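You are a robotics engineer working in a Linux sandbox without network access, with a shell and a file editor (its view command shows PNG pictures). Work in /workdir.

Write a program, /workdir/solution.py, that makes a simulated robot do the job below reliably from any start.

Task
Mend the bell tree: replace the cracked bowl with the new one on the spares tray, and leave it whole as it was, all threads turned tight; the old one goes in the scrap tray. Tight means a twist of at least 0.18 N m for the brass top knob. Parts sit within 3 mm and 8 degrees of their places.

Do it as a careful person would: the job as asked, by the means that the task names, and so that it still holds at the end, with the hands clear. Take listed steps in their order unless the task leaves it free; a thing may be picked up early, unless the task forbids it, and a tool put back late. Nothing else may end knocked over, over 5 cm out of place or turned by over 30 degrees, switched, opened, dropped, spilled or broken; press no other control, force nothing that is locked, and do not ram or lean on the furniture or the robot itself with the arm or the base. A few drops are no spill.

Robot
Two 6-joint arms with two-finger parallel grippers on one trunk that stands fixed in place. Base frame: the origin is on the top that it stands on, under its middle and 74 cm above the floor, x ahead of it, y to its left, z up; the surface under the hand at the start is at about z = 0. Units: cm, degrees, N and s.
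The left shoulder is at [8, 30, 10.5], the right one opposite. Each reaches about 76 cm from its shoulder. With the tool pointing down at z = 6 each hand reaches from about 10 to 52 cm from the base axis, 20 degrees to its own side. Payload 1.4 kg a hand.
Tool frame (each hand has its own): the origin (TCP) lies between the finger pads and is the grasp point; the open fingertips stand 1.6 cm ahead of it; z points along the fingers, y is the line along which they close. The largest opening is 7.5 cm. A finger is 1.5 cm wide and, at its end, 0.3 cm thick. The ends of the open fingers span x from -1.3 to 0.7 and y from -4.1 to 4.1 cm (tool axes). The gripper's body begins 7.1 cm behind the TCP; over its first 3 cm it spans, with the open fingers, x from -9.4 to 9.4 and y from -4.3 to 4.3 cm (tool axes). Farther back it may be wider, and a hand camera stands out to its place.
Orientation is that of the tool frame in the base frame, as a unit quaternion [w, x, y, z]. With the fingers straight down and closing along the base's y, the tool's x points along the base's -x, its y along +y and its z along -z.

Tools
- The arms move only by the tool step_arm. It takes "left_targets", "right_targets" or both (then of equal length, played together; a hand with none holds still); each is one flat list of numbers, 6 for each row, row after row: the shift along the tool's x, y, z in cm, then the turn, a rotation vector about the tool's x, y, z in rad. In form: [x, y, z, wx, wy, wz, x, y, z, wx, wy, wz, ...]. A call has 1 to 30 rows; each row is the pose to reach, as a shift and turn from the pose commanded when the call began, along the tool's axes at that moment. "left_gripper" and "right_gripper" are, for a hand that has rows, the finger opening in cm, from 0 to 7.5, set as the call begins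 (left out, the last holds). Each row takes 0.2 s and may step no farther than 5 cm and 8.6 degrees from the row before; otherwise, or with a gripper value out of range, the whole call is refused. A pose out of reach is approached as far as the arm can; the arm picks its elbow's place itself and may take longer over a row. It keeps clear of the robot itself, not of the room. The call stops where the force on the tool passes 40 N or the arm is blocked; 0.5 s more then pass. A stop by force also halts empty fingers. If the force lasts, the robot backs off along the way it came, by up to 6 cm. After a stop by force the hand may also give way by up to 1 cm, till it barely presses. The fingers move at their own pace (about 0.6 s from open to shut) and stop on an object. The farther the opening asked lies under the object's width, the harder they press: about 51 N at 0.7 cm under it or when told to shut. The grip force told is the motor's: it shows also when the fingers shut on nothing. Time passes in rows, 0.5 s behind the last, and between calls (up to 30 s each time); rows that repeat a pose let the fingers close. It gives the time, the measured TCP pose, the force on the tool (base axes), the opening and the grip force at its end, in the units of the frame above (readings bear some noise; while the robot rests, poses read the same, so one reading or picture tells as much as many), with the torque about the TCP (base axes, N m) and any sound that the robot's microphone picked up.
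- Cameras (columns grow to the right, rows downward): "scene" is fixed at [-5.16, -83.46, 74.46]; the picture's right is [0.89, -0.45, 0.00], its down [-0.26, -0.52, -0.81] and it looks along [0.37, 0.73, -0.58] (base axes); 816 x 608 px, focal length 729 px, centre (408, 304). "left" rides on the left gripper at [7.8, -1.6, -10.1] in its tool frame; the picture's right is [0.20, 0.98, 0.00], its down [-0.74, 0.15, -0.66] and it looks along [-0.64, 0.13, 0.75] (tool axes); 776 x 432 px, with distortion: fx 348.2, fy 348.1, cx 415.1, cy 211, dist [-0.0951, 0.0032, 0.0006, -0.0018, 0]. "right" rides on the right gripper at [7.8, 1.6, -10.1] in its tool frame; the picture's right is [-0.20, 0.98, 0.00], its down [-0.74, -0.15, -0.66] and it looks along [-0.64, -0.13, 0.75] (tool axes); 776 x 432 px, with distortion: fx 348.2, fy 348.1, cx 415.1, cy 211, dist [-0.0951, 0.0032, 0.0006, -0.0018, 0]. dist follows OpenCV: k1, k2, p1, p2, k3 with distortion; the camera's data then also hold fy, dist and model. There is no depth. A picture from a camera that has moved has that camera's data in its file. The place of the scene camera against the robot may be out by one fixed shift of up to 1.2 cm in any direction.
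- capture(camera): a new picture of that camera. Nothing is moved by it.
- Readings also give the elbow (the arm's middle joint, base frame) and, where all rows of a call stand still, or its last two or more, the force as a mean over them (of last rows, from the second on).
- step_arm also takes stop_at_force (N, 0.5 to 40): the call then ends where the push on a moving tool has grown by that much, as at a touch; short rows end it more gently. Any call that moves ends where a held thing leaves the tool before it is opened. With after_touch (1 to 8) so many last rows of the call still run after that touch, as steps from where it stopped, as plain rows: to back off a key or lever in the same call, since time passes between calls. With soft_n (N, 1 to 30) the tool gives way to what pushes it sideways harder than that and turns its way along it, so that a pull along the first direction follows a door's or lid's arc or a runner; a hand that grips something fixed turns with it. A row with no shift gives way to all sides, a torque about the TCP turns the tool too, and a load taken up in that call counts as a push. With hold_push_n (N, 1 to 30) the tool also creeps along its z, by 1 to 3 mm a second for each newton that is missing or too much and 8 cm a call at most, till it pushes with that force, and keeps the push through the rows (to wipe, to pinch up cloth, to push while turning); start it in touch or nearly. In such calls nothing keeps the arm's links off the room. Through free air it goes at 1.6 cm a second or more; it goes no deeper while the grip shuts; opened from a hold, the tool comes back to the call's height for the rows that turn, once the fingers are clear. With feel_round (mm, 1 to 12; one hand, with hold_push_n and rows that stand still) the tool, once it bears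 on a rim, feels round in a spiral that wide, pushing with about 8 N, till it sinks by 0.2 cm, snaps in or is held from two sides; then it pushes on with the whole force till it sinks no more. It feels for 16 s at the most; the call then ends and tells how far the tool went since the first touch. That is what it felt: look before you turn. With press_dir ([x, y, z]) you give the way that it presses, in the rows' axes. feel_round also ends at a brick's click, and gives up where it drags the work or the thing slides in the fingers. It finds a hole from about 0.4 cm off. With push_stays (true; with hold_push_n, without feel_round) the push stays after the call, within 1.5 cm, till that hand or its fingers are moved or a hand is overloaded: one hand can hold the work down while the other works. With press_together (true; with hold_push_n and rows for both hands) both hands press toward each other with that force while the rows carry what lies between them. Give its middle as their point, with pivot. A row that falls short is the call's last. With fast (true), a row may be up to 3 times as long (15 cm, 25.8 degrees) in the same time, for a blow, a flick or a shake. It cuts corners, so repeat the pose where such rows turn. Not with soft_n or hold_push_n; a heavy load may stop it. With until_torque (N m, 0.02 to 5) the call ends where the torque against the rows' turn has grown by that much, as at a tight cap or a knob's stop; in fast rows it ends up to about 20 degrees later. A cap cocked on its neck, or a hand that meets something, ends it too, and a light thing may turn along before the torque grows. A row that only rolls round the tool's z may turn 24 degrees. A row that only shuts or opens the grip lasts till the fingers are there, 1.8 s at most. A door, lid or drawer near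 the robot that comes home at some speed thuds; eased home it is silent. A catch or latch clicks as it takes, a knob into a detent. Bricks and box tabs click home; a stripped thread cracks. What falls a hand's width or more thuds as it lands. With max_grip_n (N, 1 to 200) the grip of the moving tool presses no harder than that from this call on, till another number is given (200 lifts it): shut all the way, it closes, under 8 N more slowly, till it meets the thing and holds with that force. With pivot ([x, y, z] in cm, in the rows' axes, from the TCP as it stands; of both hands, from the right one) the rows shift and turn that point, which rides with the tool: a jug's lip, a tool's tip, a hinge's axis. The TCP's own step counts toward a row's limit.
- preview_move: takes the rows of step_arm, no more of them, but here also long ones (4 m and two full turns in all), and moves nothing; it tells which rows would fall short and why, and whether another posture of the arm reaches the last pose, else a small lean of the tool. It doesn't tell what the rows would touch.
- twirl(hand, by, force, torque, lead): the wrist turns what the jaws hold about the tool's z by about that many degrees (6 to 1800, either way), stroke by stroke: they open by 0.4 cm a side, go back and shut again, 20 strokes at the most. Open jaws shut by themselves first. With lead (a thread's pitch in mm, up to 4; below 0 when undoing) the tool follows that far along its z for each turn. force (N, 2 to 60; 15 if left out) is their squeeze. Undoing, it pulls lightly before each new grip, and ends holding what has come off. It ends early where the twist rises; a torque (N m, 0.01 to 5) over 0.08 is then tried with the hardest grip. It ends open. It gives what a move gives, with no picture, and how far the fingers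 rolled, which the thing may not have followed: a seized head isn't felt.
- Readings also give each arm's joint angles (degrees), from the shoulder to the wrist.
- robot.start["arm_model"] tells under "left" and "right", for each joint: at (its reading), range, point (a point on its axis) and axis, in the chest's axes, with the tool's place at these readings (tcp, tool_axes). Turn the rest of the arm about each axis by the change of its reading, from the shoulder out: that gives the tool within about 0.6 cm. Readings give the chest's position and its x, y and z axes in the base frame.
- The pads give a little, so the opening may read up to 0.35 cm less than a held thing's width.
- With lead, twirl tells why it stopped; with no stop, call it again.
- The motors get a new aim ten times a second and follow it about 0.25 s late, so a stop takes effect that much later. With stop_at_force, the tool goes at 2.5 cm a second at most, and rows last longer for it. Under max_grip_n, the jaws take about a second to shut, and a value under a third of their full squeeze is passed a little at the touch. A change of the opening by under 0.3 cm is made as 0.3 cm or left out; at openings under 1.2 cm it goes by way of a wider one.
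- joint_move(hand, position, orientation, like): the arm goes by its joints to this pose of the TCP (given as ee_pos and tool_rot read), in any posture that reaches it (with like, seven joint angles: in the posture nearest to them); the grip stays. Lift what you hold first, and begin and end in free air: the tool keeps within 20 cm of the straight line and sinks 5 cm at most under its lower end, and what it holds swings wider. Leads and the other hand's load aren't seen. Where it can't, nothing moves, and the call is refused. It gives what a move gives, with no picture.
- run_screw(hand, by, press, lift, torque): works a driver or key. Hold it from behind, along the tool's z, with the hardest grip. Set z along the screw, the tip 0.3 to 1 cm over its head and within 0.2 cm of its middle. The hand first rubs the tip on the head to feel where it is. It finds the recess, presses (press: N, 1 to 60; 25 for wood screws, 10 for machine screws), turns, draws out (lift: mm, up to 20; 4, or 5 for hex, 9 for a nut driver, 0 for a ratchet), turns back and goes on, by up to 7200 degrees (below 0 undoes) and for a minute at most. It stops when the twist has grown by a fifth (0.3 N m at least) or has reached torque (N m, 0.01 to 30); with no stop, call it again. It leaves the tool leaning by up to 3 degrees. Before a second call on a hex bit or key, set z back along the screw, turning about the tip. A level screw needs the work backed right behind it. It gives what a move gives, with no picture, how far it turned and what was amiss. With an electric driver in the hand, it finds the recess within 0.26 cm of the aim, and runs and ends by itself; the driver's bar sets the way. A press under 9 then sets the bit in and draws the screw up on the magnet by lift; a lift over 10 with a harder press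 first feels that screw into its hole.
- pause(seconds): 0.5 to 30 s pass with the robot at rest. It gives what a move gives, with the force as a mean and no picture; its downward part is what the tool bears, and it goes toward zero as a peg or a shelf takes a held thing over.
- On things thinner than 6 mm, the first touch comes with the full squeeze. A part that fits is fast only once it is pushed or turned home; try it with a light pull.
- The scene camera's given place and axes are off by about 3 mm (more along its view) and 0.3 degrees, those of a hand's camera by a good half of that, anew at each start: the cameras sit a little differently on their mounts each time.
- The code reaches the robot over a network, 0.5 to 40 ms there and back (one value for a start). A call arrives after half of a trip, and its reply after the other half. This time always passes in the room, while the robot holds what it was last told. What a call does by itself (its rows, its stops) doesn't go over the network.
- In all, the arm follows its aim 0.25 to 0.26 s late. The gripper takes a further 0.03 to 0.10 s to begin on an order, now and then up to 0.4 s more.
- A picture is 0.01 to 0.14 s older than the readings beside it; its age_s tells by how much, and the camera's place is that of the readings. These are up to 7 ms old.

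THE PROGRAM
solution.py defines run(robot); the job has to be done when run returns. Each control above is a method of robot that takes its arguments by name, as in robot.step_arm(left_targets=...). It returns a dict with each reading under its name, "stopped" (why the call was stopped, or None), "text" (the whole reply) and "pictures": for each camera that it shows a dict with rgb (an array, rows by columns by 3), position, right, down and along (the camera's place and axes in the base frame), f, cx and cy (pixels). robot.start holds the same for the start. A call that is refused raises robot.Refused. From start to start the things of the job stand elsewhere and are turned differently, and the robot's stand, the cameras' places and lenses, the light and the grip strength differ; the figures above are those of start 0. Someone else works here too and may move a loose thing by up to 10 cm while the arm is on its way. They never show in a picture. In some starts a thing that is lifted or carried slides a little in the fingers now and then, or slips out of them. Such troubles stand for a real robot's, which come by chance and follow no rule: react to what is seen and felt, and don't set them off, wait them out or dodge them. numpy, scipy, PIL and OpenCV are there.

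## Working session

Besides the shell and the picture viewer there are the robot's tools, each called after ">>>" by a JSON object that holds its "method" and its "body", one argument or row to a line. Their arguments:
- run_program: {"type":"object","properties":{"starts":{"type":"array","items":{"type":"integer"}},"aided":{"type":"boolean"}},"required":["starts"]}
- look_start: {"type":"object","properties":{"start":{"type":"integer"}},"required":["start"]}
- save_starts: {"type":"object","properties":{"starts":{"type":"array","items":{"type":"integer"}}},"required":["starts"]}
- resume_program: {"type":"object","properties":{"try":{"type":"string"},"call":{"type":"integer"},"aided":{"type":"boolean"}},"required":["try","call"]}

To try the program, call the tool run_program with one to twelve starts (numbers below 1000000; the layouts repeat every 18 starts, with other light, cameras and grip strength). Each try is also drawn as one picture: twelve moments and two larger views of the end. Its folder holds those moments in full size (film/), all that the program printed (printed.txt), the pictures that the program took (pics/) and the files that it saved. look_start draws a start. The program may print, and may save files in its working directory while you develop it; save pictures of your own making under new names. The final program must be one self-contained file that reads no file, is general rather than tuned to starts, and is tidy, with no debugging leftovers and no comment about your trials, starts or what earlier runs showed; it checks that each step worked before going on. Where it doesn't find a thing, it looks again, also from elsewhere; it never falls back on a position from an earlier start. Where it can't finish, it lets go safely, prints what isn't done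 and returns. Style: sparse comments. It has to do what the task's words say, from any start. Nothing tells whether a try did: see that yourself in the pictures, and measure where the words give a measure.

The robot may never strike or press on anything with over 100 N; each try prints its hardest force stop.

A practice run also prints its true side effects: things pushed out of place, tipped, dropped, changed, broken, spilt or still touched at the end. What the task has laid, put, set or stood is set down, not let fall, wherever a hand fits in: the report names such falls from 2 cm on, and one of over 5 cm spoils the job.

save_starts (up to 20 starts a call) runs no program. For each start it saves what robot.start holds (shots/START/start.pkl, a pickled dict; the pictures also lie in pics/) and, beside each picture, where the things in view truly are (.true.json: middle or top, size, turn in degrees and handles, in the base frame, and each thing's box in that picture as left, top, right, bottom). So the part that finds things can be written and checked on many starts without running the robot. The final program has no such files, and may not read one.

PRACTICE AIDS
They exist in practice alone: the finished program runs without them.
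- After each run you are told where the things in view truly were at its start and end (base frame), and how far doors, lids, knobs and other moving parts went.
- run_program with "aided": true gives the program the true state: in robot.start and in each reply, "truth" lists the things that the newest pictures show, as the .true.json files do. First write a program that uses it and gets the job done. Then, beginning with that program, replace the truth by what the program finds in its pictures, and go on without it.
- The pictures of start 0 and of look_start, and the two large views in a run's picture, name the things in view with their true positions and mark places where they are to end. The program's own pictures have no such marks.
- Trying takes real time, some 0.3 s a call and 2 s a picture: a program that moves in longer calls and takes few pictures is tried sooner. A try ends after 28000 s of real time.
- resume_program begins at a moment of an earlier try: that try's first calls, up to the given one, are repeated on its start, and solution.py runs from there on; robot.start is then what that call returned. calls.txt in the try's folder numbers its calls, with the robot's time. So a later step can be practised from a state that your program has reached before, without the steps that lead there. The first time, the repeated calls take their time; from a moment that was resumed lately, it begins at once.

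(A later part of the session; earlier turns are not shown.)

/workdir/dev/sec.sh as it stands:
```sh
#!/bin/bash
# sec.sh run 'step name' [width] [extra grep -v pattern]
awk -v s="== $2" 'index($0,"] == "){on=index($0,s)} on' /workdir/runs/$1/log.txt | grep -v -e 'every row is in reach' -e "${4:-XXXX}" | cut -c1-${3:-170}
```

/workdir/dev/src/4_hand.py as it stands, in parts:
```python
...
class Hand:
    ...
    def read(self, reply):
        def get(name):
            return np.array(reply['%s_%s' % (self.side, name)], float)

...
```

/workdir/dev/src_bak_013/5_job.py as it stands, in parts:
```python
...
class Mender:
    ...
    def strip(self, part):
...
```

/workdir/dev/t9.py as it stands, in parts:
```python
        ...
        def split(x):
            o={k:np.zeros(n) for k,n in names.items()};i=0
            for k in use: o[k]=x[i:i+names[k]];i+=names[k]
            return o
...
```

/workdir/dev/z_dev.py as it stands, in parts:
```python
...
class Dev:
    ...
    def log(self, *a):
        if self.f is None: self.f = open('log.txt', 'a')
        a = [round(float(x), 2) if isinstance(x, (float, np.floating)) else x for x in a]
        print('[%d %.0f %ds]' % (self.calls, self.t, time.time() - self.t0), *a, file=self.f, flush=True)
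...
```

>>> {"method": "run_program", "body": {
  "starts": [45,46,47,48,49,50,51,52,53,54],
  "aided": true
}}

```text
start 45: the program ran to its end; ended at 241 s after 149 calls; force stops 0; side effects: none; picture: runs/015_start45/film.png
truly, at the start (base frame, cm): bell tree stand middle [24.0, 15.1, 10.1], turned -56.0 degrees; bowl middle [24.0, 15.1, 4.6], turned -56.0 degrees; bowl middle [24.0, 15.1, 7.1], turned -56.0 degrees; bowl middle [24.0, 15.1, 9.6], turned -56.0 degrees; bowl middle [28.0, 37.7, 1.5], turned -151.0 degrees; bowl middle [24.0, 15.1, 14.6], turned -56.0 degrees; bowl middle [24.0, 15.1, 17.0], turned -56.0 degrees; red collar middle [24.0, 15.1, 18.4], turned -56.0 degrees; brass top knob middle [24.0, 15.1, 20.2], turned -56.0 degrees; cracked bowl middle [24.0, 15.1, 12.1], turned -56.0 degrees; scrap tray top [27.2, -9.2, 0.4], turned -62.0 degrees; bell tree leaflet middle [54.3, -24.2, 13.3], turned -85.0 degrees; spares tray middle [26.6, 34.9, 0.6], turned -93.0 degrees; blue t-shirt middle [48.7, 13.1, 3.2], its own corners (two of the hem, then the upper outer ends) [[56.6, 13.5, 0.1], [49.4, 12.7, 0.1], [43.8, 22.9, 0.1], [54.2, 5.4, 0.1]], the middle of its top edge [40.3, 15.3, 0.5], 20% lying open; scrap tray middle [27.2, -9.2, 1.3], turned -62.0 degrees
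truly, at the end (base frame, cm): bell tree stand middle [24.0, 15.1, 10.1], turned -56.0 degrees; bowl middle [24.0, 15.1, 4.6], turned -56.0 degrees; bowl middle [24.0, 15.1, 7.1], turned -56.0 degrees; bowl middle [24.0, 15.1, 9.6], turned -56.0 degrees; bowl middle [28.0, 37.7, 1.5], turned -151.0 degrees; cracked bowl middle [24.0, 15.1, 12.1], turned -56.0 degrees; scrap tray top [27.2, -9.2, 0.4], turned -62.0 degrees; spares tray middle [26.6, 34.9, 0.6], turned -93.0 degrees; bell tree leaflet middle [54.3, -24.2, 13.3], turned -85.0 degrees; blue t-shirt middle [48.7, 13.1, 3.2], its own corners (two of the hem, then the upper outer ends) [[56.6, 13.5, 0.1], [49.4, 12.7, 0.1], [43.8, 22.9, 0.1], [54.2, 5.4, 0.1]], the middle of its top edge [40.3, 15.3, 0.5], 20% lying open; scrap tray middle [27.2, -9.2, 1.3], turned -62.0 degrees
Not done: taking off the knob, and all that follows (the knob was not found within reach).

start 46: the program ran to its end; ended at 1175 s after 1051 calls; force stops 0; side effects: none; picture: runs/015_start46/film.png
truly, at the start (base frame, cm): bell tree stand middle [22.7, 8.7, 10.1], turned -141.0 degrees; bowl middle [22.7, 8.7, 4.6], turned -141.0 degrees; bowl middle [22.7, 8.7, 7.1], turned -141.0 degrees; bowl middle [22.7, 8.7, 9.6], turned -141.0 degrees; bowl middle [29.7, 32.5, 1.5], turned -146.0 degrees; bowl middle [22.7, 8.7, 14.6], turned -141.0 degrees; bowl middle [22.7, 8.7, 17.0], turned -141.0 degrees; red collar middle [22.7, 8.7, 18.4], turned -141.0 degrees; brass top knob middle [22.7, 8.7, 20.2], turned -141.0 degrees; cracked bowl middle [22.7, 8.7, 12.1], turned -141.0 degrees; spares tray middle [26.5, 30.3, 0.6], turned -107.0 degrees; bell tree leaflet middle [58.0, -24.3, 13.3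], turned -92.0 degrees; scrap tray middle [26.9, -13.0, 1.3], turned -71.0 degrees; blue t-shirt middle [48.7, 8.1, 3.2], its own corners (two of the hem, then the upper outer ends) [[56.6, 8.5, 0.1], [49.4, 7.7, 0.1], [43.8, 17.9, 0.1], [54.2, 0.4, 0.1]], the middle of its top edge [40.3, 10.3, 0.5], 20% lying open
truly, at the end (base frame, cm): bell tree stand middle [18.7, 8.0, 10.1], turned 5.0 degrees; bowl middle [18.7, 8.0, 4.6], turned 3.0 degrees; bowl middle [18.7, 8.0, 7.1], turned 2.0 degrees; bowl middle [18.7, 8.0, 9.6], turned 0.0 degrees; bowl middle [18.6, 8.0, 12.0], turned 112.0 degrees; bowl middle [18.7, 8.1, 14.5], turned 0.0 degrees; bowl middle [18.7, 8.1, 17.0], turned 67.0 degrees; red collar middle [18.7, 8.1, 18.4], turned 2.0 degrees; brass top knob middle [18.7, 8.0, 20.1], turned 55.0 degrees; cracked bowl middle [26.8, -13.5, 1.3], turned -42.0 degrees; scrap tray top [26.9, -13.0, 0.4], turned -71.0 degrees; spares tray middle [26.5, 30.3, 0.6], turned -107.0 degrees; scrap tray middle [26.9, -13.0, 1.3], turned -71.0 degrees; bell tree leaflet middle [58.0, -24.3, 13.3], turned -92.0 degrees; blue t-shirt middle [48.7, 8.1, 3.2], its own corners (two of the hem, then the upper outer ends) [[56.6, 8.5, 0.1], [49.4, 7.7, 0.1], [43.8, 17.9, 0.1], [54.2, 0.4, 0.1]], the middle of its top edge [40.3, 10.3, 0.5], 20% lying open
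The bell tree is mended.

start 47: the program ran to its end; ended at 1073 s after 946 calls; force stops 0; side effects: none; picture: runs/015_start47/film.png
truly, at the start (base frame, cm): bell tree stand middle [21.1, 7.3, 10.1], turned -108.0 degrees; bowl middle [21.1, 7.3, 4.6], turned -108.0 degrees; bowl middle [21.1, 7.3, 7.1], turned -108.0 degrees; bowl middle [21.1, 7.3, 9.6], turned -108.0 degrees; bowl middle [34.4, 28.8, 1.5], turned 148.0 degrees; bowl middle [21.1, 7.3, 14.6], turned -108.0 degrees; bowl middle [21.1, 7.3, 17.0], turned -108.0 degrees; red collar middle [21.1, 7.3, 18.4], turned -108.0 degrees; brass top knob middle [21.1, 7.3, 20.2], turned -108.0 degrees; cracked bowl middle [21.1, 7.3, 12.1], turned -108.0 degrees; scrap tray top [28.7, -13.5, 0.4], turned -102.0 degrees; spares tray middle [31.8, 30.4, 0.6], turned -86.0 degrees; bell tree leaflet middle [56.6, -25.1, 13.3], turned -97.0 degrees; scrap tray middle [28.7, -13.5, 1.3], turned -102.0 degrees; blue t-shirt middle [48.7, 8.1, 3.2], its own corners (two of the hem, then the upper outer ends) [[56.6, 8.5, 0.1], [49.4, 7.7, 0.1], [43.8, 17.9, 0.1], [54.2, 0.4, 0.1]], the middle of its top edge [40.3, 10.3, 0.5], 20% lying open
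truly, at the end (base frame, cm): bell tree stand middle [21.1, 7.4, 10.1], turned -108.0 degrees; bowl middle [21.1, 7.4, 4.6], turned -110.0 degrees; bowl middle [21.1, 7.4, 7.1], turned -111.0 degrees; bowl middle [21.1, 7.3, 9.6], turned -113.0 degrees; bowl middle [21.1, 7.3, 12.0], turned 126.0 degrees; bowl middle [21.1, 7.3, 14.5], turned -111.0 degrees; bowl middle [21.2, 7.4, 17.0], turned -112.0 degrees; red collar middle [21.1, 7.4, 18.4], turned -104.0 degrees; brass top knob middle [21.1, 7.4, 20.1], turned 169.0 degrees; cracked bowl middle [28.7, -13.6, 1.3], turned 166.0 degrees; scrap tray top [28.7, -13.5, 0.4], turned -102.0 degrees; spares tray middle [31.8, 30.4, 0.6], turned -86.0 degrees; scrap tray middle [28.7, -13.5, 1.3], turned -102.0 degrees; bell tree leaflet middle [56.6, -25.1, 13.3], turned -97.0 degrees; blue t-shirt middle [48.7, 8.1, 3.2], its own corners (two of the hem, then the upper outer ends) [[56.6, 8.5, 0.1], [49.4, 7.7, 0.1], [43.8, 17.9, 0.1], [54.2, 0.4, 0.1]], the middle of its top edge [40.3, 10.3, 0.5], 20% lying open
The bell tree is mended.

start 48: the program ran to its end; ended at 482 s after 1361 calls; force stops 0; side effects: none; picture: runs/015_start48/film.png
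truly, at the start (base frame, cm): bell tree stand middle [20.3, 8.4, 10.1], turned -69.0 degrees; bowl middle [20.3, 8.4, 4.6], turned -69.0 degrees; bowl middle [20.3, 8.4, 7.1], turned -69.0 degrees; bowl middle [20.3, 8.4, 9.6], turned -69.0 degrees; bowl middle [29.3, 36.0, 1.5], turned 11.0 degrees; bowl middle [20.3, 8.4, 14.6], turned -69.0 degrees; bowl middle [20.3, 8.4, 17.0], turned -69.0 degrees; red collar middle [20.3, 8.4, 18.4], turned -69.0 degrees; brass top knob middle [20.3, 8.4, 20.2], turned -69.0 degrees; cracked bowl middle [20.3, 8.4, 12.1], turned -69.0 degrees; scrap tray top [29.4, -8.8, 0.4], turned -91.0 degrees; bell tree leaflet middle [57.1, -25.3, 13.3], turned -84.0 degrees; spares tray middle [28.0, 37.0, 0.6], turned -90.0 degrees; blue t-shirt middle [48.7, 13.1, 3.2], its own corners (two of the hem, then the upper outer ends) [[56.6, 13.5, 0.1], [49.4, 12.7, 0.1], [43.8, 22.9, 0.1], [54.2, 5.4, 0.1]], the middle of its top edge [40.3, 15.3, 0.5], 20% lying open; scrap tray middle [29.4, -8.8, 1.3], turned -91.0 degrees
truly, at the end (base frame, cm): bell tree stand middle [20.3, 8.4, 10.1], turned -69.0 degrees; bowl middle [20.2, 8.5, 4.6], turned -67.0 degrees; bowl middle [29.3, 36.0, 1.5], turned 11.0 degrees; wooden spacer middle [32.1, 25.6, 1.1], turned -33.0 degrees; bowl middle [40.2, 29.6, 0.9], turned -24.0 degrees; brass top knob middle [35.9, 46.7, 1.3], turned 68.0 degrees; cracked bowl middle [26.4, 18.9, 0.9], turned -28.0 degrees; scrap tray top [29.4, -8.9, 0.4], turned -91.0 degrees; spares tray middle [28.0, 37.0, 0.6], turned -90.0 degrees; bell tree leaflet middle [57.1, -25.3, 13.3], turned -84.0 degrees; scrap tray middle [29.4, -8.9, 1.3], turned -91.0 degrees; blue t-shirt middle [48.7, 13.1, 3.2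], its own corners (two of the hem, then the upper outer ends) [[56.6, 13.5, 0.1], [49.4, 12.7, 0.1], [43.8, 22.9, 0.1], [54.2, 5.4, 0.1]], the middle of its top edge [40.3, 15.3, 0.5], 20% lying open
Not done: scrapping the cracked bowl, and all that follows (the right hand cannot get to [ 27.6 -11.1   6.2]).

start 49: the program ran to its end; ended at 258 s after 161 calls; force stops 0; side effects: none; picture: runs/015_start49/film.png
truly, at the start (base frame, cm): bell tree stand middle [19.7, -0.1, 10.1], turned -33.0 degrees; bowl middle [19.7, -0.1, 4.6], turned -33.0 degrees; bowl middle [19.7, -0.1, 7.1], turned -33.0 degrees; bowl middle [19.7, -0.1, 9.6], turned -33.0 degrees; bowl middle [30.5, 18.5, 1.5], turned 94.0 degrees; bowl middle [19.7, -0.1, 14.6], turned -33.0 degrees; bowl middle [19.7, -0.1, 17.0], turned -33.0 degrees; red collar middle [19.7, -0.1, 18.4], turned -33.0 degrees; brass top knob middle [19.7, -0.1, 20.2], turned -32.0 degrees; cracked bowl middle [19.7, -0.1, 12.1], turned -33.0 degrees; scrap tray top [27.8, -21.8, 0.4], turned -88.0 degrees; spares tray middle [30.5, 18.5, 0.6], turned -86.0 degrees; bell tree leaflet middle [56.1, -38.4, 13.3], turned -89.0 degrees; scrap tray middle [27.8, -21.8, 1.3], turned -88.0 degrees; blue t-shirt middle [48.7, -1.9, 3.2], its own corners (two of the hem, then the upper outer ends) [[56.6, -1.5, 0.1], [49.4, -2.3, 0.1], [43.8, 7.9, 0.1], [54.2, -9.6, 0.1]], the middle of its top edge [40.3, 0.3, 0.5], 20% lying open
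truly, at the end (base frame, cm): bell tree stand middle [19.7, -0.1, 10.1], turned -32.0 degrees; bowl middle [19.7, -0.1, 4.6], turned -32.0 degrees; bowl middle [19.7, -0.1, 7.1], turned -32.0 degrees; bowl middle [19.7, -0.1, 9.6], turned -32.0 degrees; bowl middle [30.5, 18.5, 1.5], turned 94.0 degrees; bowl middle [19.7, -0.1, 14.6], turned -32.0 degrees; wooden spacer middle [19.7, -0.1, 16.6], turned -32.0 degrees; bowl middle [19.7, -0.1, 17.0], turned -32.0 degrees; red collar middle [19.7, -0.1, 18.4], turned -32.0 degrees; brass top knob middle [26.0, 55.8, 1.2], turned 122.0 degrees; cracked bowl middle [19.7, -0.1, 12.1], turned -32.0 degrees; scrap tray top [27.8, -21.8, 0.4], turned -88.0 degrees; scrap tray middle [27.8, -21.8, 1.3], turned -88.0 degrees; spares tray middle [30.5, 18.5, 0.6], turned -86.0 degrees; bell tree leaflet middle [56.1, -38.4, 13.3], turned -89.0 degrees; blue t-shirt middle [48.7, -1.9, 3.2], its own corners (two of the hem, then the upper outer ends) [[56.6, -1.5, 0.1], [49.4, -2.3, 0.1], [43.8, 7.9, 0.1], [54.2, -9.6, 0.1]], the middle of its top edge [40.3, 0.3, 0.5], 20% lying open
Not done: taking off the knob, and all that follows (the knob was not found within reach).

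start 50: the program ran to its end; ended at 416 s after 352 calls; force stops 0; side effects: none; picture: runs/015_start50/film.png
truly, at the start (base frame, cm): bell tree stand middle [23.6, 13.6, 10.1], turned -26.0 degrees; bowl middle [23.6, 13.6, 4.6], turned -26.0 degrees; bowl middle [23.6, 13.6, 7.1], turned -26.0 degrees; bowl middle [23.6, 13.6, 9.6], turned -26.0 degrees; bowl middle [19.6, 38.0, 1.5], turned -176.0 degrees; bowl middle [23.6, 13.6, 14.6], turned -26.0 degrees; bowl middle [23.6, 13.6, 17.0], turned -26.0 degrees; red collar middle [23.6, 13.6, 18.4], turned -26.0 degrees; brass top knob middle [23.6, 13.6, 20.2], turned -26.0 degrees; cracked bowl middle [23.6, 13.6, 12.1], turned -26.0 degrees; scrap tray top [22.3, -8.3, 0.4], turned -84.0 degrees; bell tree leaflet middle [55.7, -21.1, 13.3], turned -91.0 degrees; blue t-shirt middle [43.7, 13.1, 3.2], its own corners (two of the hem, then the upper outer ends) [[51.6, 13.5, 0.1], [44.4, 12.7, 0.1], [38.8, 22.9, 0.1], [49.2, 5.4, 0.1]], the middle of its top edge [35.3, 15.3, 0.5], 20% lying open; spares tray middle [22.4, 36.5, 0.6], turned -96.0 degrees; scrap tray middle [22.3, -8.3, 1.3], turned -84.0 degrees
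truly, at the end (base frame, cm): bell tree stand middle [23.6, 13.6, 10.1], turned -25.0 degrees; bowl middle [23.6, 13.6, 4.6], turned -25.0 degrees; bowl middle [23.6, 13.6, 7.1], turned -25.0 degrees; bowl middle [23.6, 13.6, 9.6], turned -25.0 degrees; bowl middle [19.6, 38.0, 1.5], turned -176.0 degrees; bowl middle [23.6, 13.6, 14.6], turned -26.0 degrees; bowl middle [39.5, 39.9, 0.9], turned 34.0 degrees; red collar middle [19.2, 53.7, 0.5], turned 80.0 degrees; cracked bowl middle [23.6, 13.6, 12.1], turned -26.0 degrees; scrap tray top [22.3, -8.3, 0.4], turned -84.0 degrees; spares tray middle [22.4, 36.5, 0.6], turned -96.0 degrees; bell tree leaflet middle [55.7, -21.1, 13.3], turned -91.0 degrees; blue t-shirt middle [43.7, 13.1, 3.2], its own corners (two of the hem, then the upper outer ends) [[51.6, 13.5, 0.1], [44.4, 12.7, 0.1], [38.8, 22.9, 0.1], [49.2, 5.4, 0.1]], the middle of its top edge [35.3, 15.3, 0.5], 20% lying open; scrap tray middle [22.3, -8.3, 1.3], turned -84.0 degrees
truly, parts that move: light switch rocker turns from -7 (shut) to 7 (open) degrees: 7 at the start, 7 to 7 on the way, 7 at the end
Not done: taking off spacer 6, and all that follows (spacer 6 was not found within reach).

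start 51: the program ran to its end; ended at 997 s after 905 calls; force stops 0; side effects: none; picture: runs/015_start51/film.png
truly, at the start (base frame, cm): bell tree stand middle [24.8, 6.9, 10.1], turned -75.0 degrees; bowl middle [24.8, 6.9, 4.6], turned -75.0 degrees; bowl middle [24.8, 6.9, 7.1], turned -75.0 degrees; bowl middle [24.8, 6.9, 9.6], turned -75.0 degrees; bowl middle [34.4, 29.3, 1.5], turned 168.0 degrees; bowl middle [24.8, 6.9, 14.6], turned -75.0 degrees; bowl middle [24.8, 6.9, 17.0], turned -75.0 degrees; red collar middle [24.8, 6.9, 18.4], turned -75.0 degrees; brass top knob middle [24.8, 6.9, 20.2], turned -75.0 degrees; cracked bowl middle [24.8, 6.9, 12.1], turned -75.0 degrees; scrap tray top [27.3, -13.7, 0.4], turned -92.0 degrees; spares tray middle [31.7, 30.7, 0.6], turned -126.0 degrees; bell tree leaflet middle [55.2, -25.6, 13.3], turned -94.0 degrees; scrap tray middle [27.3, -13.7, 1.3], turned -92.0 degrees; blue t-shirt middle [48.7, 8.1, 3.2], its own corners (two of the hem, then the upper outer ends) [[56.6, 8.5, 0.1], [49.4, 7.7, 0.1], [43.8, 17.9, 0.1], [54.2, 0.4, 0.1]], the middle of its top edge [40.3, 10.3, 0.5], 20% lying open
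truly, at the end (base frame, cm): bell tree stand middle [24.2, 7.1, 10.1], turned -66.0 degrees; bowl middle [24.2, 7.1, 4.6], turned -68.0 degrees; bowl middle [24.2, 7.1, 7.1], turned -69.0 degrees; bowl middle [24.2, 7.1, 9.6], turned -71.0 degrees; bowl middle [24.2, 7.1, 12.0], turned 129.0 degrees; bowl middle [24.1, 7.0, 14.5], turned -74.0 degrees; bowl middle [24.1, 7.1, 17.0], turned -76.0 degrees; red collar middle [24.1, 7.1, 18.4], turned -151.0 degrees; brass top knob middle [24.2, 7.1, 20.1], turned -35.0 degrees; cracked bowl middle [27.2, -13.7, 1.3], turned 68.0 degrees; scrap tray top [27.3, -13.7, 0.4], turned -92.0 degrees; spares tray middle [32.1, 31.1, 0.6], turned -126.0 degrees; bell tree leaflet middle [55.2, -25.6, 13.3], turned -94.0 degrees; scrap tray middle [27.3, -13.7, 1.3], turned -92.0 degrees; blue t-shirt middle [48.7, 8.1, 3.2], its own corners (two of the hem, then the upper outer ends) [[56.6, 8.5, 0.1], [49.4, 7.7, 0.1], [43.8, 17.9, 0.1], [54.2, 0.4, 0.1]], the middle of its top edge [40.3, 10.3, 0.5], 20% lying open
The bell tree is mended.

start 52: the program ran to its end; ended at 793 s after 790 calls; force stops 0; side effects: none; picture: runs/015_start52/film.png
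truly, at the start (base frame, cm): bell tree stand middle [23.0, -5.5, 10.1], turned -89.0 degrees; bowl middle [23.0, -5.5, 4.6], turned -89.0 degrees; bowl middle [23.0, -5.5, 7.1], turned -89.0 degrees; bowl middle [23.0, -5.5, 9.6], turned -89.0 degrees; bowl middle [19.1, 19.5, 1.5], turned 148.0 degrees; bowl middle [23.0, -5.5, 14.6], turned -89.0 degrees; bowl middle [23.0, -5.5, 17.0], turned -89.0 degrees; red collar middle [23.0, -5.5, 18.4], turned -89.0 degrees; brass top knob middle [23.0, -5.5, 20.2], turned -89.0 degrees; cracked bowl middle [23.0, -5.5, 12.1], turned -89.0 degrees; bell tree leaflet middle [53.6, -41.0, 13.3], turned -89.0 degrees; scrap tray middle [24.6, -22.3, 1.3], turned -76.0 degrees; spares tray middle [21.7, 21.4, 0.6], turned -101.0 degrees; blue t-shirt middle [43.7, -1.9, 3.2], its own corners (two of the hem, then the upper outer ends) [[51.6, -1.5, 0.1], [44.4, -2.3, 0.1], [38.8, 7.9, 0.1], [49.2, -9.6, 0.1]], the middle of its top edge [35.3, 0.3, 0.5], 20% lying open
truly, at the end (base frame, cm): bell tree stand middle [23.0, -5.5, 10.1], turned -89.0 degrees; bowl middle [42.4, 30.3, 0.9], turned 13.0 degrees; red collar middle [27.1, 47.3, 0.5], turned 11.0 degrees; brass top knob middle [48.5, 22.5, 1.3], turned -80.0 degrees; cracked bowl middle [23.7, -22.0, 1.3], turned -167.0 degrees; scrap tray top [24.6, -22.3, 0.4], turned -76.0 degrees; scrap tray middle [24.6, -22.3, 1.3], turned -76.0 degrees; spares tray middle [21.7, 21.4, 0.6], turned -101.0 degrees; bell tree leaflet middle [53.6, -41.0, 13.3], turned -89.0 degrees; blue t-shirt middle [43.7, -1.9, 3.2], its own corners (two of the hem, then the upper outer ends) [[51.6, -1.5, 0.1], [44.4, -2.3, 0.1], [38.8, 7.9, 0.1], [49.2, -9.6, 0.1]], the middle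 of its top edge [35.3, 0.3, 0.5], 20% lying open
Not done: putting on bowl 6, and all that follows (bowl 6 could not be picked up).

start 53: the program ran to its end; ended at 285 s after 292 calls; force stops 0; side effects: none; picture: runs/015_start53/film.png
truly, at the start (base frame, cm): bell tree stand middle [24.5, 6.9, 10.1], turned -115.0 degrees; bowl middle [24.5, 6.9, 4.6], turned -115.0 degrees; bowl middle [24.5, 6.9, 7.1], turned -115.0 degrees; bowl middle [24.5, 6.9, 9.6], turned -115.0 degrees; bowl middle [25.3, 28.6, 1.5], turned 74.0 degrees; bowl middle [24.5, 6.9, 14.6], turned -115.0 degrees; bowl middle [24.5, 6.9, 17.0], turned -115.0 degrees; brass top knob middle [24.5, 6.9, 20.2], turned -115.0 degrees; cracked bowl middle [24.5, 6.9, 12.1], turned -115.0 degrees; scrap tray top [29.4, -11.8, 0.4], turned -98.0 degrees; bell tree leaflet middle [55.2, -27.7, 13.3], turned -93.0 degrees; spares tray middle [25.3, 28.6, 0.6], turned -106.0 degrees; scrap tray middle [29.4, -11.8, 1.3], turned -98.0 degrees; blue t-shirt middle [48.7, 8.1, 3.2], its own corners (two of the hem, then the upper outer ends) [[56.6, 8.5, 0.1], [49.4, 7.7, 0.1], [43.8, 17.9, 0.1], [54.2, 0.4, 0.1]], the middle of its top edge [40.3, 10.3, 0.5], 20% lying open; red souvenir bell middle [36.5, -38.5, -28.2], turned 90.0 degrees; silver souvenir bell middle [44.0, -38.5, -28.2], turned 90.0 degrees
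truly, at the end (base frame, cm): bell tree stand middle [24.5, 6.9, 10.1], turned -115.0 degrees; bowl middle [24.5, 6.9, 4.6], turned -115.0 degrees; bowl middle [24.5, 6.9, 7.1], turned -115.0 degrees; bowl middle [24.5, 6.9, 9.6], turned -115.0 degrees; bowl middle [25.3, 28.6, 1.5], turned 74.0 degrees; bowl middle [24.5, 6.9, 14.6], turned -115.0 degrees; bowl middle [24.4, 6.9, 17.0], turned -115.0 degrees; red collar middle [24.4, 6.9, 18.4], turned -114.0 degrees; brass top knob middle [10.0, 18.6, 1.2], turned 105.0 degrees; cracked bowl middle [24.5, 6.9, 12.1], turned -115.0 degrees; scrap tray top [29.4, -11.8, 0.4], turned -98.0 degrees; spares tray middle [25.3, 28.6, 0.6], turned -106.0 degrees; bell tree leaflet middle [55.2, -27.7, 13.3], turned -93.0 degrees; scrap tray middle [29.4, -11.8, 1.3], turned -98.0 degrees; blue t-shirt middle [48.7, 8.1, 3.2], its own corners (two of the hem, then the upper outer ends) [[56.6, 8.5, 0.1], [49.4, 7.7, 0.1], [43.8, 17.9, 0.1], [54.2, 0.4, 0.1]], the middle of its top edge [40.3, 10.3, 0.5], 20% lying open
Not done: taking off the knob, and all that follows (the knob was not found within reach).

start 54: the program ran to its end; ended at 1024 s after 933 calls; force stops 0; side effects: none; picture: runs/015_start54/film.png
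truly, at the start (base frame, cm): bell tree stand middle [20.7, 9.8, 10.1], turned -85.0 degrees; bowl middle [20.7, 9.8, 4.6], turned -85.0 degrees; bowl middle [20.7, 9.8, 7.1], turned -85.0 degrees; bowl middle [20.7, 9.8, 9.6], turned -85.0 degrees; bowl middle [26.0, 25.8, 1.5], turned 83.0 degrees; bowl middle [20.7, 9.8, 14.6], turned -85.0 degrees; bowl middle [20.7, 9.8, 17.0], turned -85.0 degrees; red collar middle [20.7, 9.8, 18.4], turned -85.0 degrees; brass top knob middle [20.7, 9.8, 20.2], turned -85.0 degrees; cracked bowl middle [20.7, 9.8, 12.1], turned -85.0 degrees; scrap tray top [28.4, -18.6, 0.4], turned -103.0 degrees; bell tree leaflet middle [57.3, -33.7, 13.3], turned -81.0 degrees; spares tray middle [26.0, 25.8, 0.6], turned -97.0 degrees; scrap tray middle [28.4, -18.6, 1.3], turned -103.0 degrees; blue t-shirt middle [48.7, 3.1, 3.2], its own corners (two of the hem, then the upper outer ends) [[56.6, 3.5, 0.1], [49.4, 2.7, 0.1], [43.8, 12.9, 0.1], [54.2, -4.6, 0.1]], the middle of its top edge [40.3, 5.3, 0.5], 20% lying open
truly, at the end (base frame, cm): bell tree stand middle [20.8, 9.8, 10.1], turned -85.0 degrees; bowl middle [20.7, 9.8, 4.6], turned -87.0 degrees; bowl middle [20.7, 9.8, 7.1], turned -88.0 degrees; bowl middle [20.8, 9.8, 9.6], turned -90.0 degrees; bowl middle [20.8, 9.8, 12.0], turned 91.0 degrees; bowl middle [20.8, 9.8, 14.5], turned -64.0 degrees; bowl middle [20.7, 9.7, 17.0], turned -104.0 degrees; red collar middle [20.7, 9.7, 18.4], turned -99.0 degrees; brass top knob middle [20.8, 9.8, 20.1], turned -24.0 degrees; cracked bowl middle [28.3, -19.3, 1.3], turned -142.0 degrees; scrap tray top [28.5, -19.0, 0.4], turned -103.0 degrees; spares tray middle [26.0, 25.8, 0.6], turned -97.0 degrees; scrap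 tray middle [28.5, -19.0, 1.3], turned -103.0 degrees; bell tree leaflet middle [57.3, -33.7, 13.3], turned -81.0 degrees; blue t-shirt middle [48.7, 3.0, 3.1], its own corners (two of the hem, then the upper outer ends) [[56.6, 3.5, 0.1], [49.4, 2.7, 0.1], [43.8, 12.9, 0.1], [54.2, -4.6, 0.1]], the middle of its top edge [40.3, 5.3, 0.5], 20% lying open
The bell tree is mended.
```

```bash
cd /workdir/dev; cat > inj.py <<'EOF'
import sys,glob,re,ast
for f in sorted(glob.glob('/workdir/runs/%s_*/log.txt'%sys.argv[1])):
    L=open(f).read().split('\n');out=[];step=None
    for l in L:
        m=re.match(r'\[(\d+) (\d+) \d+s\] (.*)',l)
        if not m: continue
        c,t,r=m.groups()
        if r.startswith('== '):
            if step and step[2]: out.append('%s@%s(%ds) %s'%(step[0],step[3],int(t)-step[1],' '.join(step[2])))
            step=[r[3:r.index('[')].replace('taking off ','-').replace('putting on ','+').replace('the ','').strip(),int(t),[],c]
        elif 'NOTE inject' in r:
            T=ast.literal_eval(r[r.index('['):]);w={'6':4.0,'l':4.8}.get(step[0][-1]) if 'bowl' in step[0] else None
            step[2].append('INJ%s%s'%(r.split()[3],[(x[2],x[4]) for x in T if not w or x[1]==w and (x[0][0]=='c')==(step[0][0]=='s')]))
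        elif 'NOTE lead' in r: step[2].append('lead')
        elif 'NOTE lies' in r: step[2].append('lies%.0f'%(57.3*__import__('math').acos(max(-1,min(1,float(re.findall(r'-?\d+\.\d*',r)[2]))))))
        elif r.startswith('landing'): step[2].append('land')
        elif 'NOTE lost' in r: step[2].append('lost')
        elif 'stopped in' in r: step[2].append('STOP')
    print(f.split('/')[-2]);[print('    ',o[:260]) for o in out]
EOF
python3 inj.py 015
```

```text
015_start45
     -knob@43(194s) INJ3.07[([-5.1, 50.4, 1.2], 90)] lost lead lies89 lead lies125
015_start46
     -knob@52(219s) INJ2.86[([22.7, 8.7, 20.8], 0)] lost STOP lost STOP lost lost land
     -collar@199(21s) land
     -bowl 6@221(56s) INJ2.67[([18.7, 8.1, 17.1], 0)] lost INJ3.71[([18.6, 8.0, 17.1], 0)] lost land
     -spacer 6@282(24s) land
     -bowl 5@306(21s) land
     -spacer 5@328(21s) land
     scrapping cracked bowl@350(24s) land
     +new bowl@378(55s) INJ2.64[([29.4, 32.5, 1.5], 0)] lead lies0
     +spacer 5@441(242s) INJ2.22[([41.9, 23.7, 0.8], 90), ([40.2, 33.1, 1.1], 0)] lead lies87 land lead lead lead lies91 land lead lies90 land lead lies93 land lead lies90 land
     +bowl 6@749(57s) INJ14[([24.2, 18.7, 0.9], 0)] lost lead lies0
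     +collar@811(51s) INJ3.03[([38.1, 41.1, 0.5], 0)] lead lies0
     +knob@870(277s) INJ2.53[([17.9, 52.6, 1.3], 0)] lead lies0 STOP
015_start47
     -knob@49(143s) land
     -collar@110(22s) land
     -bowl 6@132(57s) INJ3.2[([21.1, 7.4, 17.1], 0)] lost INJ3.9[([21.1, 7.3, 17.1], 0)] lost land
     -spacer 6@191(24s) land
     -bowl 5@214(23s) land
     -spacer 5@236(24s) land
     scrapping cracked bowl@260(138s) INJ9[([24.2, -2.4, 0.9], 0)] lost lead lies0 lead lies0 lead lies0 lead lies0 lead lies0 lead lies0 lead lies0 lead lies0 land
     +new bowl@434(58s) INJ3.4[([34.0, 28.7, 1.5], 0)] lead lies0
     +spacer 5@498(108s) INJ3.08[([27.0, 39.9, 0.8], 90), ([37.4, 41.6, 1.1], 0)] lead lies88 land lead lies90 land
     +collar@708(55s) INJ2.26[([47.2, 25.0, 0.5], 0)] lead lies0
     +knob@768(283s) INJ2.58[([8.4, 55.4, 1.3], 0)] lead lies0 STOP
015_start48
     -knob@49(149s) land
     -collar@113(39s) INJ2.95[([20.4, 8.4, 18.4], 0)] lost land
     -bowl 6@152(55s) INJ3.17[([20.3, 8.5, 17.1], 0)] lost INJ4.1[([20.2, 8.5, 17.1], 0)] lost land
     -spacer 6@209(22s) land
     -bowl 5@231(22s) land
     -spacer 5@253(20s) land
     scrapping cracked bowl@275(41s) INJ9[([35.1, 16.2, 0.9], 0)] lost lead lies0
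015_start49
     -knob@49(215s) INJ2.68[([26.0, 55.8, 1.2], 90)] lost lead lies90 lead lies126
015_start50
     -knob@47(139s) land
     -collar@108(23s) land
     -bowl 6@131(56s) INJ3.39[([23.5, 13.6, 17.1], 0)] lost INJ3.92[([23.5, 13.7, 17.1], 0)] lost land
     -spacer 6@191(152s) INJ4.85[([11.0, 33.5, 0.8], 90)] lost lead lies89 lead lead lies91 lead lead lead lies88
015_start51
     -knob@55(161s) INJ3.02[([24.9, 6.9, 20.8], 0)] lost land
     -collar@145(21s) land
     -bowl 6@166(53s) INJ3.07[([24.1, 7.1, 17.1], 0)] lost INJ4.18[([24.1, 7.1, 17.1], 0)] lost land
     -spacer 6@224(21s) land
     -bowl 5@246(21s) land
     -spacer 5@268(21s) land
     scrapping cracked bowl@289(49s) INJ9[([44.1, -10.5, 1.1], 163)] lost lead lies180 land
     +new bowl@348(51s) INJ2.21[([34.0, 29.3, 1.5], 0)] lead lies0
     +spacer 5@411(110s) INJ2.42[([26.6, 42.4, 1.3], 41), ([46.2, 26.6, 1.1], 0)] lead lies91 land lead lies90 land lead lies0
     +collar@637(53s) INJ2.57[([14.0, 53.9, 0.5], 0)] lead lies0
     +knob@697(297s) INJ3.15[([45.1, 35.4, 1.3], 0)] lead lies126 lead lies0 STOP
015_start52
     -knob@50(138s) land
     -collar@114(22s) land
     -bowl 6@137(57s) INJ3.39[([23.0, -5.6, 17.1], 0)] lost INJ4.2[([23.0, -5.4, 17.1], 0)] lost land
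     -spacer 6@199(23s) land
     -bowl 5@221(22s) land
     -spacer 5@244(23s) land
     scrapping cracked bowl@268(29s) land
     +new bowl@293(60s) INJ3.2[([18.8, 19.6, 1.5], 0)] lead lies0
     +spacer 5@361(58s) INJ3.27[([33.2, 32.4, 1.1], 0), ([31.5, 40.4, 1.1], 0)] lead lies0
     +bowl 5@427(40s) lead
     +bowl 6@501(250s) INJ14[([30.0, 8.6, 0.9], 180)] lost lead lies180 land lead lies180 land lead lies180 land lead lies180 land lead lies180 land lead lies180 land lead lies180 land lead lies180 land lead lies180 land
015_start53
     -knob@53(237s) INJ2.54[([10.0, 18.6, 1.2], 90)] lost lead lies89 lead lies92 lead lies126 lead lies88
015_start54
     -knob@51(135s) land
     -collar@110(22s) land
     -bowl 6@132(64s) INJ2.71[([20.7, 9.8, 17.1], 0)] lost INJ3.95[([20.7, 9.8, 17.1], 0)] lost land
     -spacer 6@202(22s) land
     -bowl 5@225(21s) land
     -spacer 5@248(21s) land
     scrapping cracked bowl@270(48s) INJ9[([44.0, -7.5, 0.9], 0)] lost lead lies0 land
     +new bowl@329(56s) INJ2.4[([25.6, 25.9, 1.5], 0)] lead lies0
     +spacer 5@391(190s) INJ2.04[([35.1, 36.2, 0.8], 90), ([42.3, 31.4, 1.1], 0)] lead lies88 land lead lies89 land lead lies91 land lead lead lead lies88 land
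     +collar@701(52s) INJ2.5[([41.0, 40.1, 0.5], 0)] lead lies0
     +knob@762(260s) INJ2.72[([17.1, 54.1, 1.3], 0)] lead lies0 STOP
```

```bash
cd /workdir/dev; ./sec.sh 015_start46 'taking off the knob' 215 'preview\|shot' | sed -n '/inject/,$p' | sed 's/bell tr//; s/brass t//' | head -60
```

```text
[109 182 647s] NOTE inject lift 2.86 [('', 2.5, [22.7, 8.7, 20.8], 166.0, 0)]
[109 182 647s] NOTE lost ['  File "solution.py", line 685, in travel']
[110 183 648s]     mv l [22.92  8.76 23.8 ] err [-0.03  0.02  0.01] [0.1 0.1 0. ] F [-1.2  0.7 -1.3] Tz 0.01 gap 4.42 0.1
[111 184 649s]     mv l [22.92  8.76 24.  ] err [ 0.04 -0.07  0.1 ] [-0.4  0.2 -0.7] F [ 0.4 -0.1 -0.2] Tz -0.13 gap 4.42 0.0
[112 184 650s]   fit tree [22.15  9.1  18.97] [-0.  -0.2] score 0.76 hue 0.7 sup 191.29
[112 184 650s]   fit seated [21.97  8.74 19.6 ] [-0.5 -2.3] score 0.8 hue 0.94 sup 28.15
[112 184 650s] seat off the knob 0.62 0.8 0.94
[114 185 651s]     mv l [19.05 12.86 24.  ] err [ 0.13 -0.14  0.2 ] [-0.6  0.1 -0.5] F [ 0.2 -2.  -2.7] Tz 0.05 gap 4.42 0.1
[115 186 652s] anchor [-0.05 -0.03 -0.01]
[116 186 653s]   fit tree [23.16  8.27 20.12] [0.9 0.4] score 0.76 hue 0.89 sup 143.52
[117 188 655s]     mv l [22.93  8.53 21.6 ] err [-0.11 -0.09  0.03] [ 0.2  0.2 -0. ] F [ 3.2 -2.   5.4] Tz -0.12 gap 5.23 0.0
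[118 188 656s]   fit tree [23.07  8.36 19.6 ] [0.8 0.3] score 0.76 hue 0.89 sup 149.25
[119 189 657s]     mv l [22.84  8.62 21.38] err [-0.07 -0.1   0.03] [0.2 0.1 0. ] F [ 4.6 -3.8  4.9] Tz -0.07 gap 5.23 0.0
[120 190 657s]     mv l [22.84  8.62 21.38] err [-0.05  0.01 -0.04] [0.2 0.2 0.1] F [ 0.5 -1.6  4.5] Tz 0.07 gap 5.23 0.0
[123 191 659s]     mv l [23.17  8.69 21.38] err [-0.09  0.09 -0.04] [-0.  -0.1 -0.3] F [-6.3 -0.1 -5.5] Tz 0.12 gap 4.22 0.1
[124 195 683s]     mv l [22.72  8.34 22.08] err [0.41 0.3  0.06] [ 0.2 -1.  -0.1] F [0.4 0.4 0.4] Tz 0.01 gap 0.0 38.7 stopped in row 13 (left hand): the held thing left the tool; the commanded pose is now the measu
[124 195 683s] undo 0 0.8 [('', 12.4, [21.4, 9.1, 10.1], -122.0, 0), ('', 2.5, [21.4, 9.1, 20.8], -175.0, 0)]
[124 195 683s] NOTE lost ['  File "solution.py", line 1362, in unscrew']
[125 196 685s]     mv l [23.14  8.64 22.14] err [-0.04 -0.03  0.  ] [0.1 0.  0.1] F [ 0.7  0.5 -0.2] Tz 0.01 gap 4.37 0.1
[126 198 686s]     mv l [23.14  8.64 24.  ] err [-0.16  0.06 -0.32] [0.6 0.4 0.2] F [-0.8 -0.5 -1.6] Tz 0.1 gap 4.37 0.1
[127 198 688s]   fit tree [20.99  9.47 18.95] [-0.  -0.2] score 0.77 hue 0.73 sup 194.46
[128 198 689s]   fit tree [20.97  9.47 18.96] [-0.  -0.2] score 0.77 hue 0.73 sup 194.42
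[128 198 689s]   fit seated [20.89  9.28 19.61] [-1.4 -2.2] score 0.8 hue 0.9 sup 28.74
[128 198 689s] seat off the knob 0.64 0.8 0.9
[130 200 690s]     mv l [19.05 12.86 24.  ] err [ 0.02 -0.14  0.04] [-0.4 -0.1 -0.3] F [ 3.1 -0.1  3.3] Tz -0.07 gap 4.37 0.0
[131 201 691s] anchor [ 0.01 -0.01  0.  ]
[132 201 692s]   fit tree [21.89  8.63 20.1 ] [0.7 0.5] score 0.77 hue 0.88 sup 138.95
[134 202 693s]     mv l [17.83 13.04 24.  ] err [ 0.13 -0.14  0.17] [-0.1 -0.  -0.4] F [ 5.4 -1.   5.2] Tz -0.16 gap 4.37 0.1
[135 202 694s]   fit tree [21.89  8.64 20.12] [0.7 0.5] score 0.76 hue 0.89 sup 141.87
[136 204 696s]     mv l [21.65  8.9  21.62] err [-0.1   0.05 -0.08] [ 0.3 -0.1  0.3] F [ 1.5 -2.3  1.3] Tz 0.0 gap 5.16 0.0
[137 204 697s]   fit tree [21.85  8.75 19.61] [0.6 0.6] score 0.77 hue 0.89 sup 156.71
[138 204 698s]     mv l [21.61  9.   21.39] err [-0.11  0.01 -0.08] [ 0.3 -0.1  0.3] F [ 0.8 -1.3  1.5] Tz 0.0 gap 5.16 0.0
[139 205 698s]     mv l [21.61  9.   21.39] err [-0.04  0.08 -0.11] [0.4 0.  0.2] F [-0.6 -0.5 -1.1] Tz 0.08 gap 5.16 0.0
[140 206 699s]     mv l [21.61  9.   21.39] err [0.02 0.   0.03] [ 0.2 -0.1  0.2] F [-2.3  2.3 -2.1] Tz 0.03 gap 5.16 0.0
[143 208 700s]     mv l [21.96  9.08 21.39] err [ 0.09 -0.1   0.13] [ 0.1 -0.2  0.3] F [ 0.  -1.4 -1.8] Tz 0.09 gap 4.15 0.1
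[144 211 723s]     mv l [21.5   8.74 22.09] err [0.01 0.05 0.02] [-0.1  0.4 -0.8] F [-0.9 -0.4 -0.1] Tz 0.03 gap 0.0 44.0 stopped in row 13 (left hand): the held thing left the tool; the commanded pose is now the me
[144 211 723s] undo 0 0.6 [('', 12.4, [19.7, 9.0, 10.1], -85.0, 0), ('', 2.5, [19.7, 9.0, 20.8], -137.0, 0)]
[144 211 723s] NOTE lost ['  File "solution.py", line 1362, in unscrew']
[145 212 724s]     mv l [21.51  8.78 22.12] err [ 0.   -0.01  0.  ] [-0.   0.   0.1] F [-0.7  0.6 -1. ] Tz -0.04 gap 4.37 0.0
[146 214 726s]     mv l [21.51  8.78 24.  ] err [ 0.07  0.05 -0.11] [ 0.3 -0.   0.4] F [-1.2 -4.2  4. ] Tz 0.15 gap 4.37 0.1
[147 214 727s]   fit tree [19.26  9.33 18.95] [-0.  -0.2] score 0.74 hue 0.73 sup 186.43
[149 216 728s]     mv r [14.47 -4.88 18.  ] err [ 0.31 -0.14  0.15] [-0.9  0.2 -1. ] F [-1.3  4.5  5. ] Tz -0.14 gap 7.49 0.0
[150 216 729s]   fit tree [19.32  9.36 19.04] [-0.  -0.4] score 0.76 hue 0.72 sup 191.98
[150 216 729s]   fit seated [19.31  9.32 19.7 ] [-1.5 -2.9] score 0.8 hue 0.95 sup 28.04
[150 216 729s] seat off the knob 0.66 0.8 0.95
[152 218 731s]     mv l [17.83 13.04 24.  ] err [ 0.18 -0.24 -0.04] [-0.4 -0.2 -0.1] F [ 2.5 -0.4  2.1] Tz -0.07 gap 4.37 0.0
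[153 218 731s] anchor [ 0.    0.01 -0.01]
[154 218 733s]   fit tree [20.09  8.52 20.13] [0.8 0.4] score 0.75 hue 0.87 sup 123.86
[156 220 734s]     mv l [15.86 12.77 24.  ] err [-0.02 -0.24 -0.03] [-0.2 -0.1 -0.1] F [ 0.6 -0.8  1.5] Tz -0.04 gap 4.37 0.1
[157 220 735s]   fit tree [20.15  8.51 20.1 ] [0.8 0.6] score 0.75 hue 0.88 sup 142.57
[158 221 737s]     mv l [19.9   8.76 21.64] err [ 0.16  0.1  -0.05] [ 0.3 -0.2  0.3] F [ 0.7 -1.6  3.9] Tz 0.03 gap 5.16 0.0
[159 221 738s]   fit tree [20.15  8.62 19.62] [0.6 0.7] score 0.77 hue 0.88 sup 149.09
[160 222 738s]     mv l [19.9   8.86 21.4 ] err [ 0.11  0.08 -0.06] [ 0.3 -0.2  0.3] F [-1.2 -5.3  6.3] Tz 0.13 gap 5.16 0.1
[161 223 739s]     mv l [19.9   8.86 21.4 ] err [ 0.04  0.01 -0.07] [ 0.3 -0.2  0.1] F [ 0.4  0.7 -1. ] Tz -0.04 gap 5.16 0.1
[164 225 741s]     mv l [20.28  8.94 21.4 ] err [-0.2 -0.1 -0. ] [ 0.2 -0.2  0.1] F [ 2.7 -1.9  2.7] Tz 0.12 gap 4.15 0.1
[165 228 769s]     mv l [19.8   8.63 22.1 ] err [-0.74 -0.67 -0.62] [-0.8  2.2 -2.2] F [-1.9  0.7 -5.6] Tz -0.13 gap 2.42 57.1
[165 228 769s] undo 0 0.08 [('', 12.4, [18.6, 8.1, 10.1], 5.0, 0), ('', 2.5, [18.7, 8.1, 20.8], -44.0, 0)]
[166 230 778s]     mv l [20.28  8.94 21.4 ] err [-0.07  0.07 -0.04] [-0.3 -0.1 -0.1] F [-4.1  0.8 -5.4] Tz 0.11 gap 4.22 0.0
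[167 234 811s]     mv l [19.8   8.63 22.1 ] err [-2.44 -0.59 -0.48] [-1.7  6.6 -2.6] F [-6.4  1.2 -2. ] Tz -0.07 gap 2.09 27.6
[167 234 811s] undo 0.31 0.26 [('', 12.4, [18.7, 8.1, 10.1], 5.0, 0), ('', 2.5, [18.8, 8.1, 20.8], -23.0, 1)]
```

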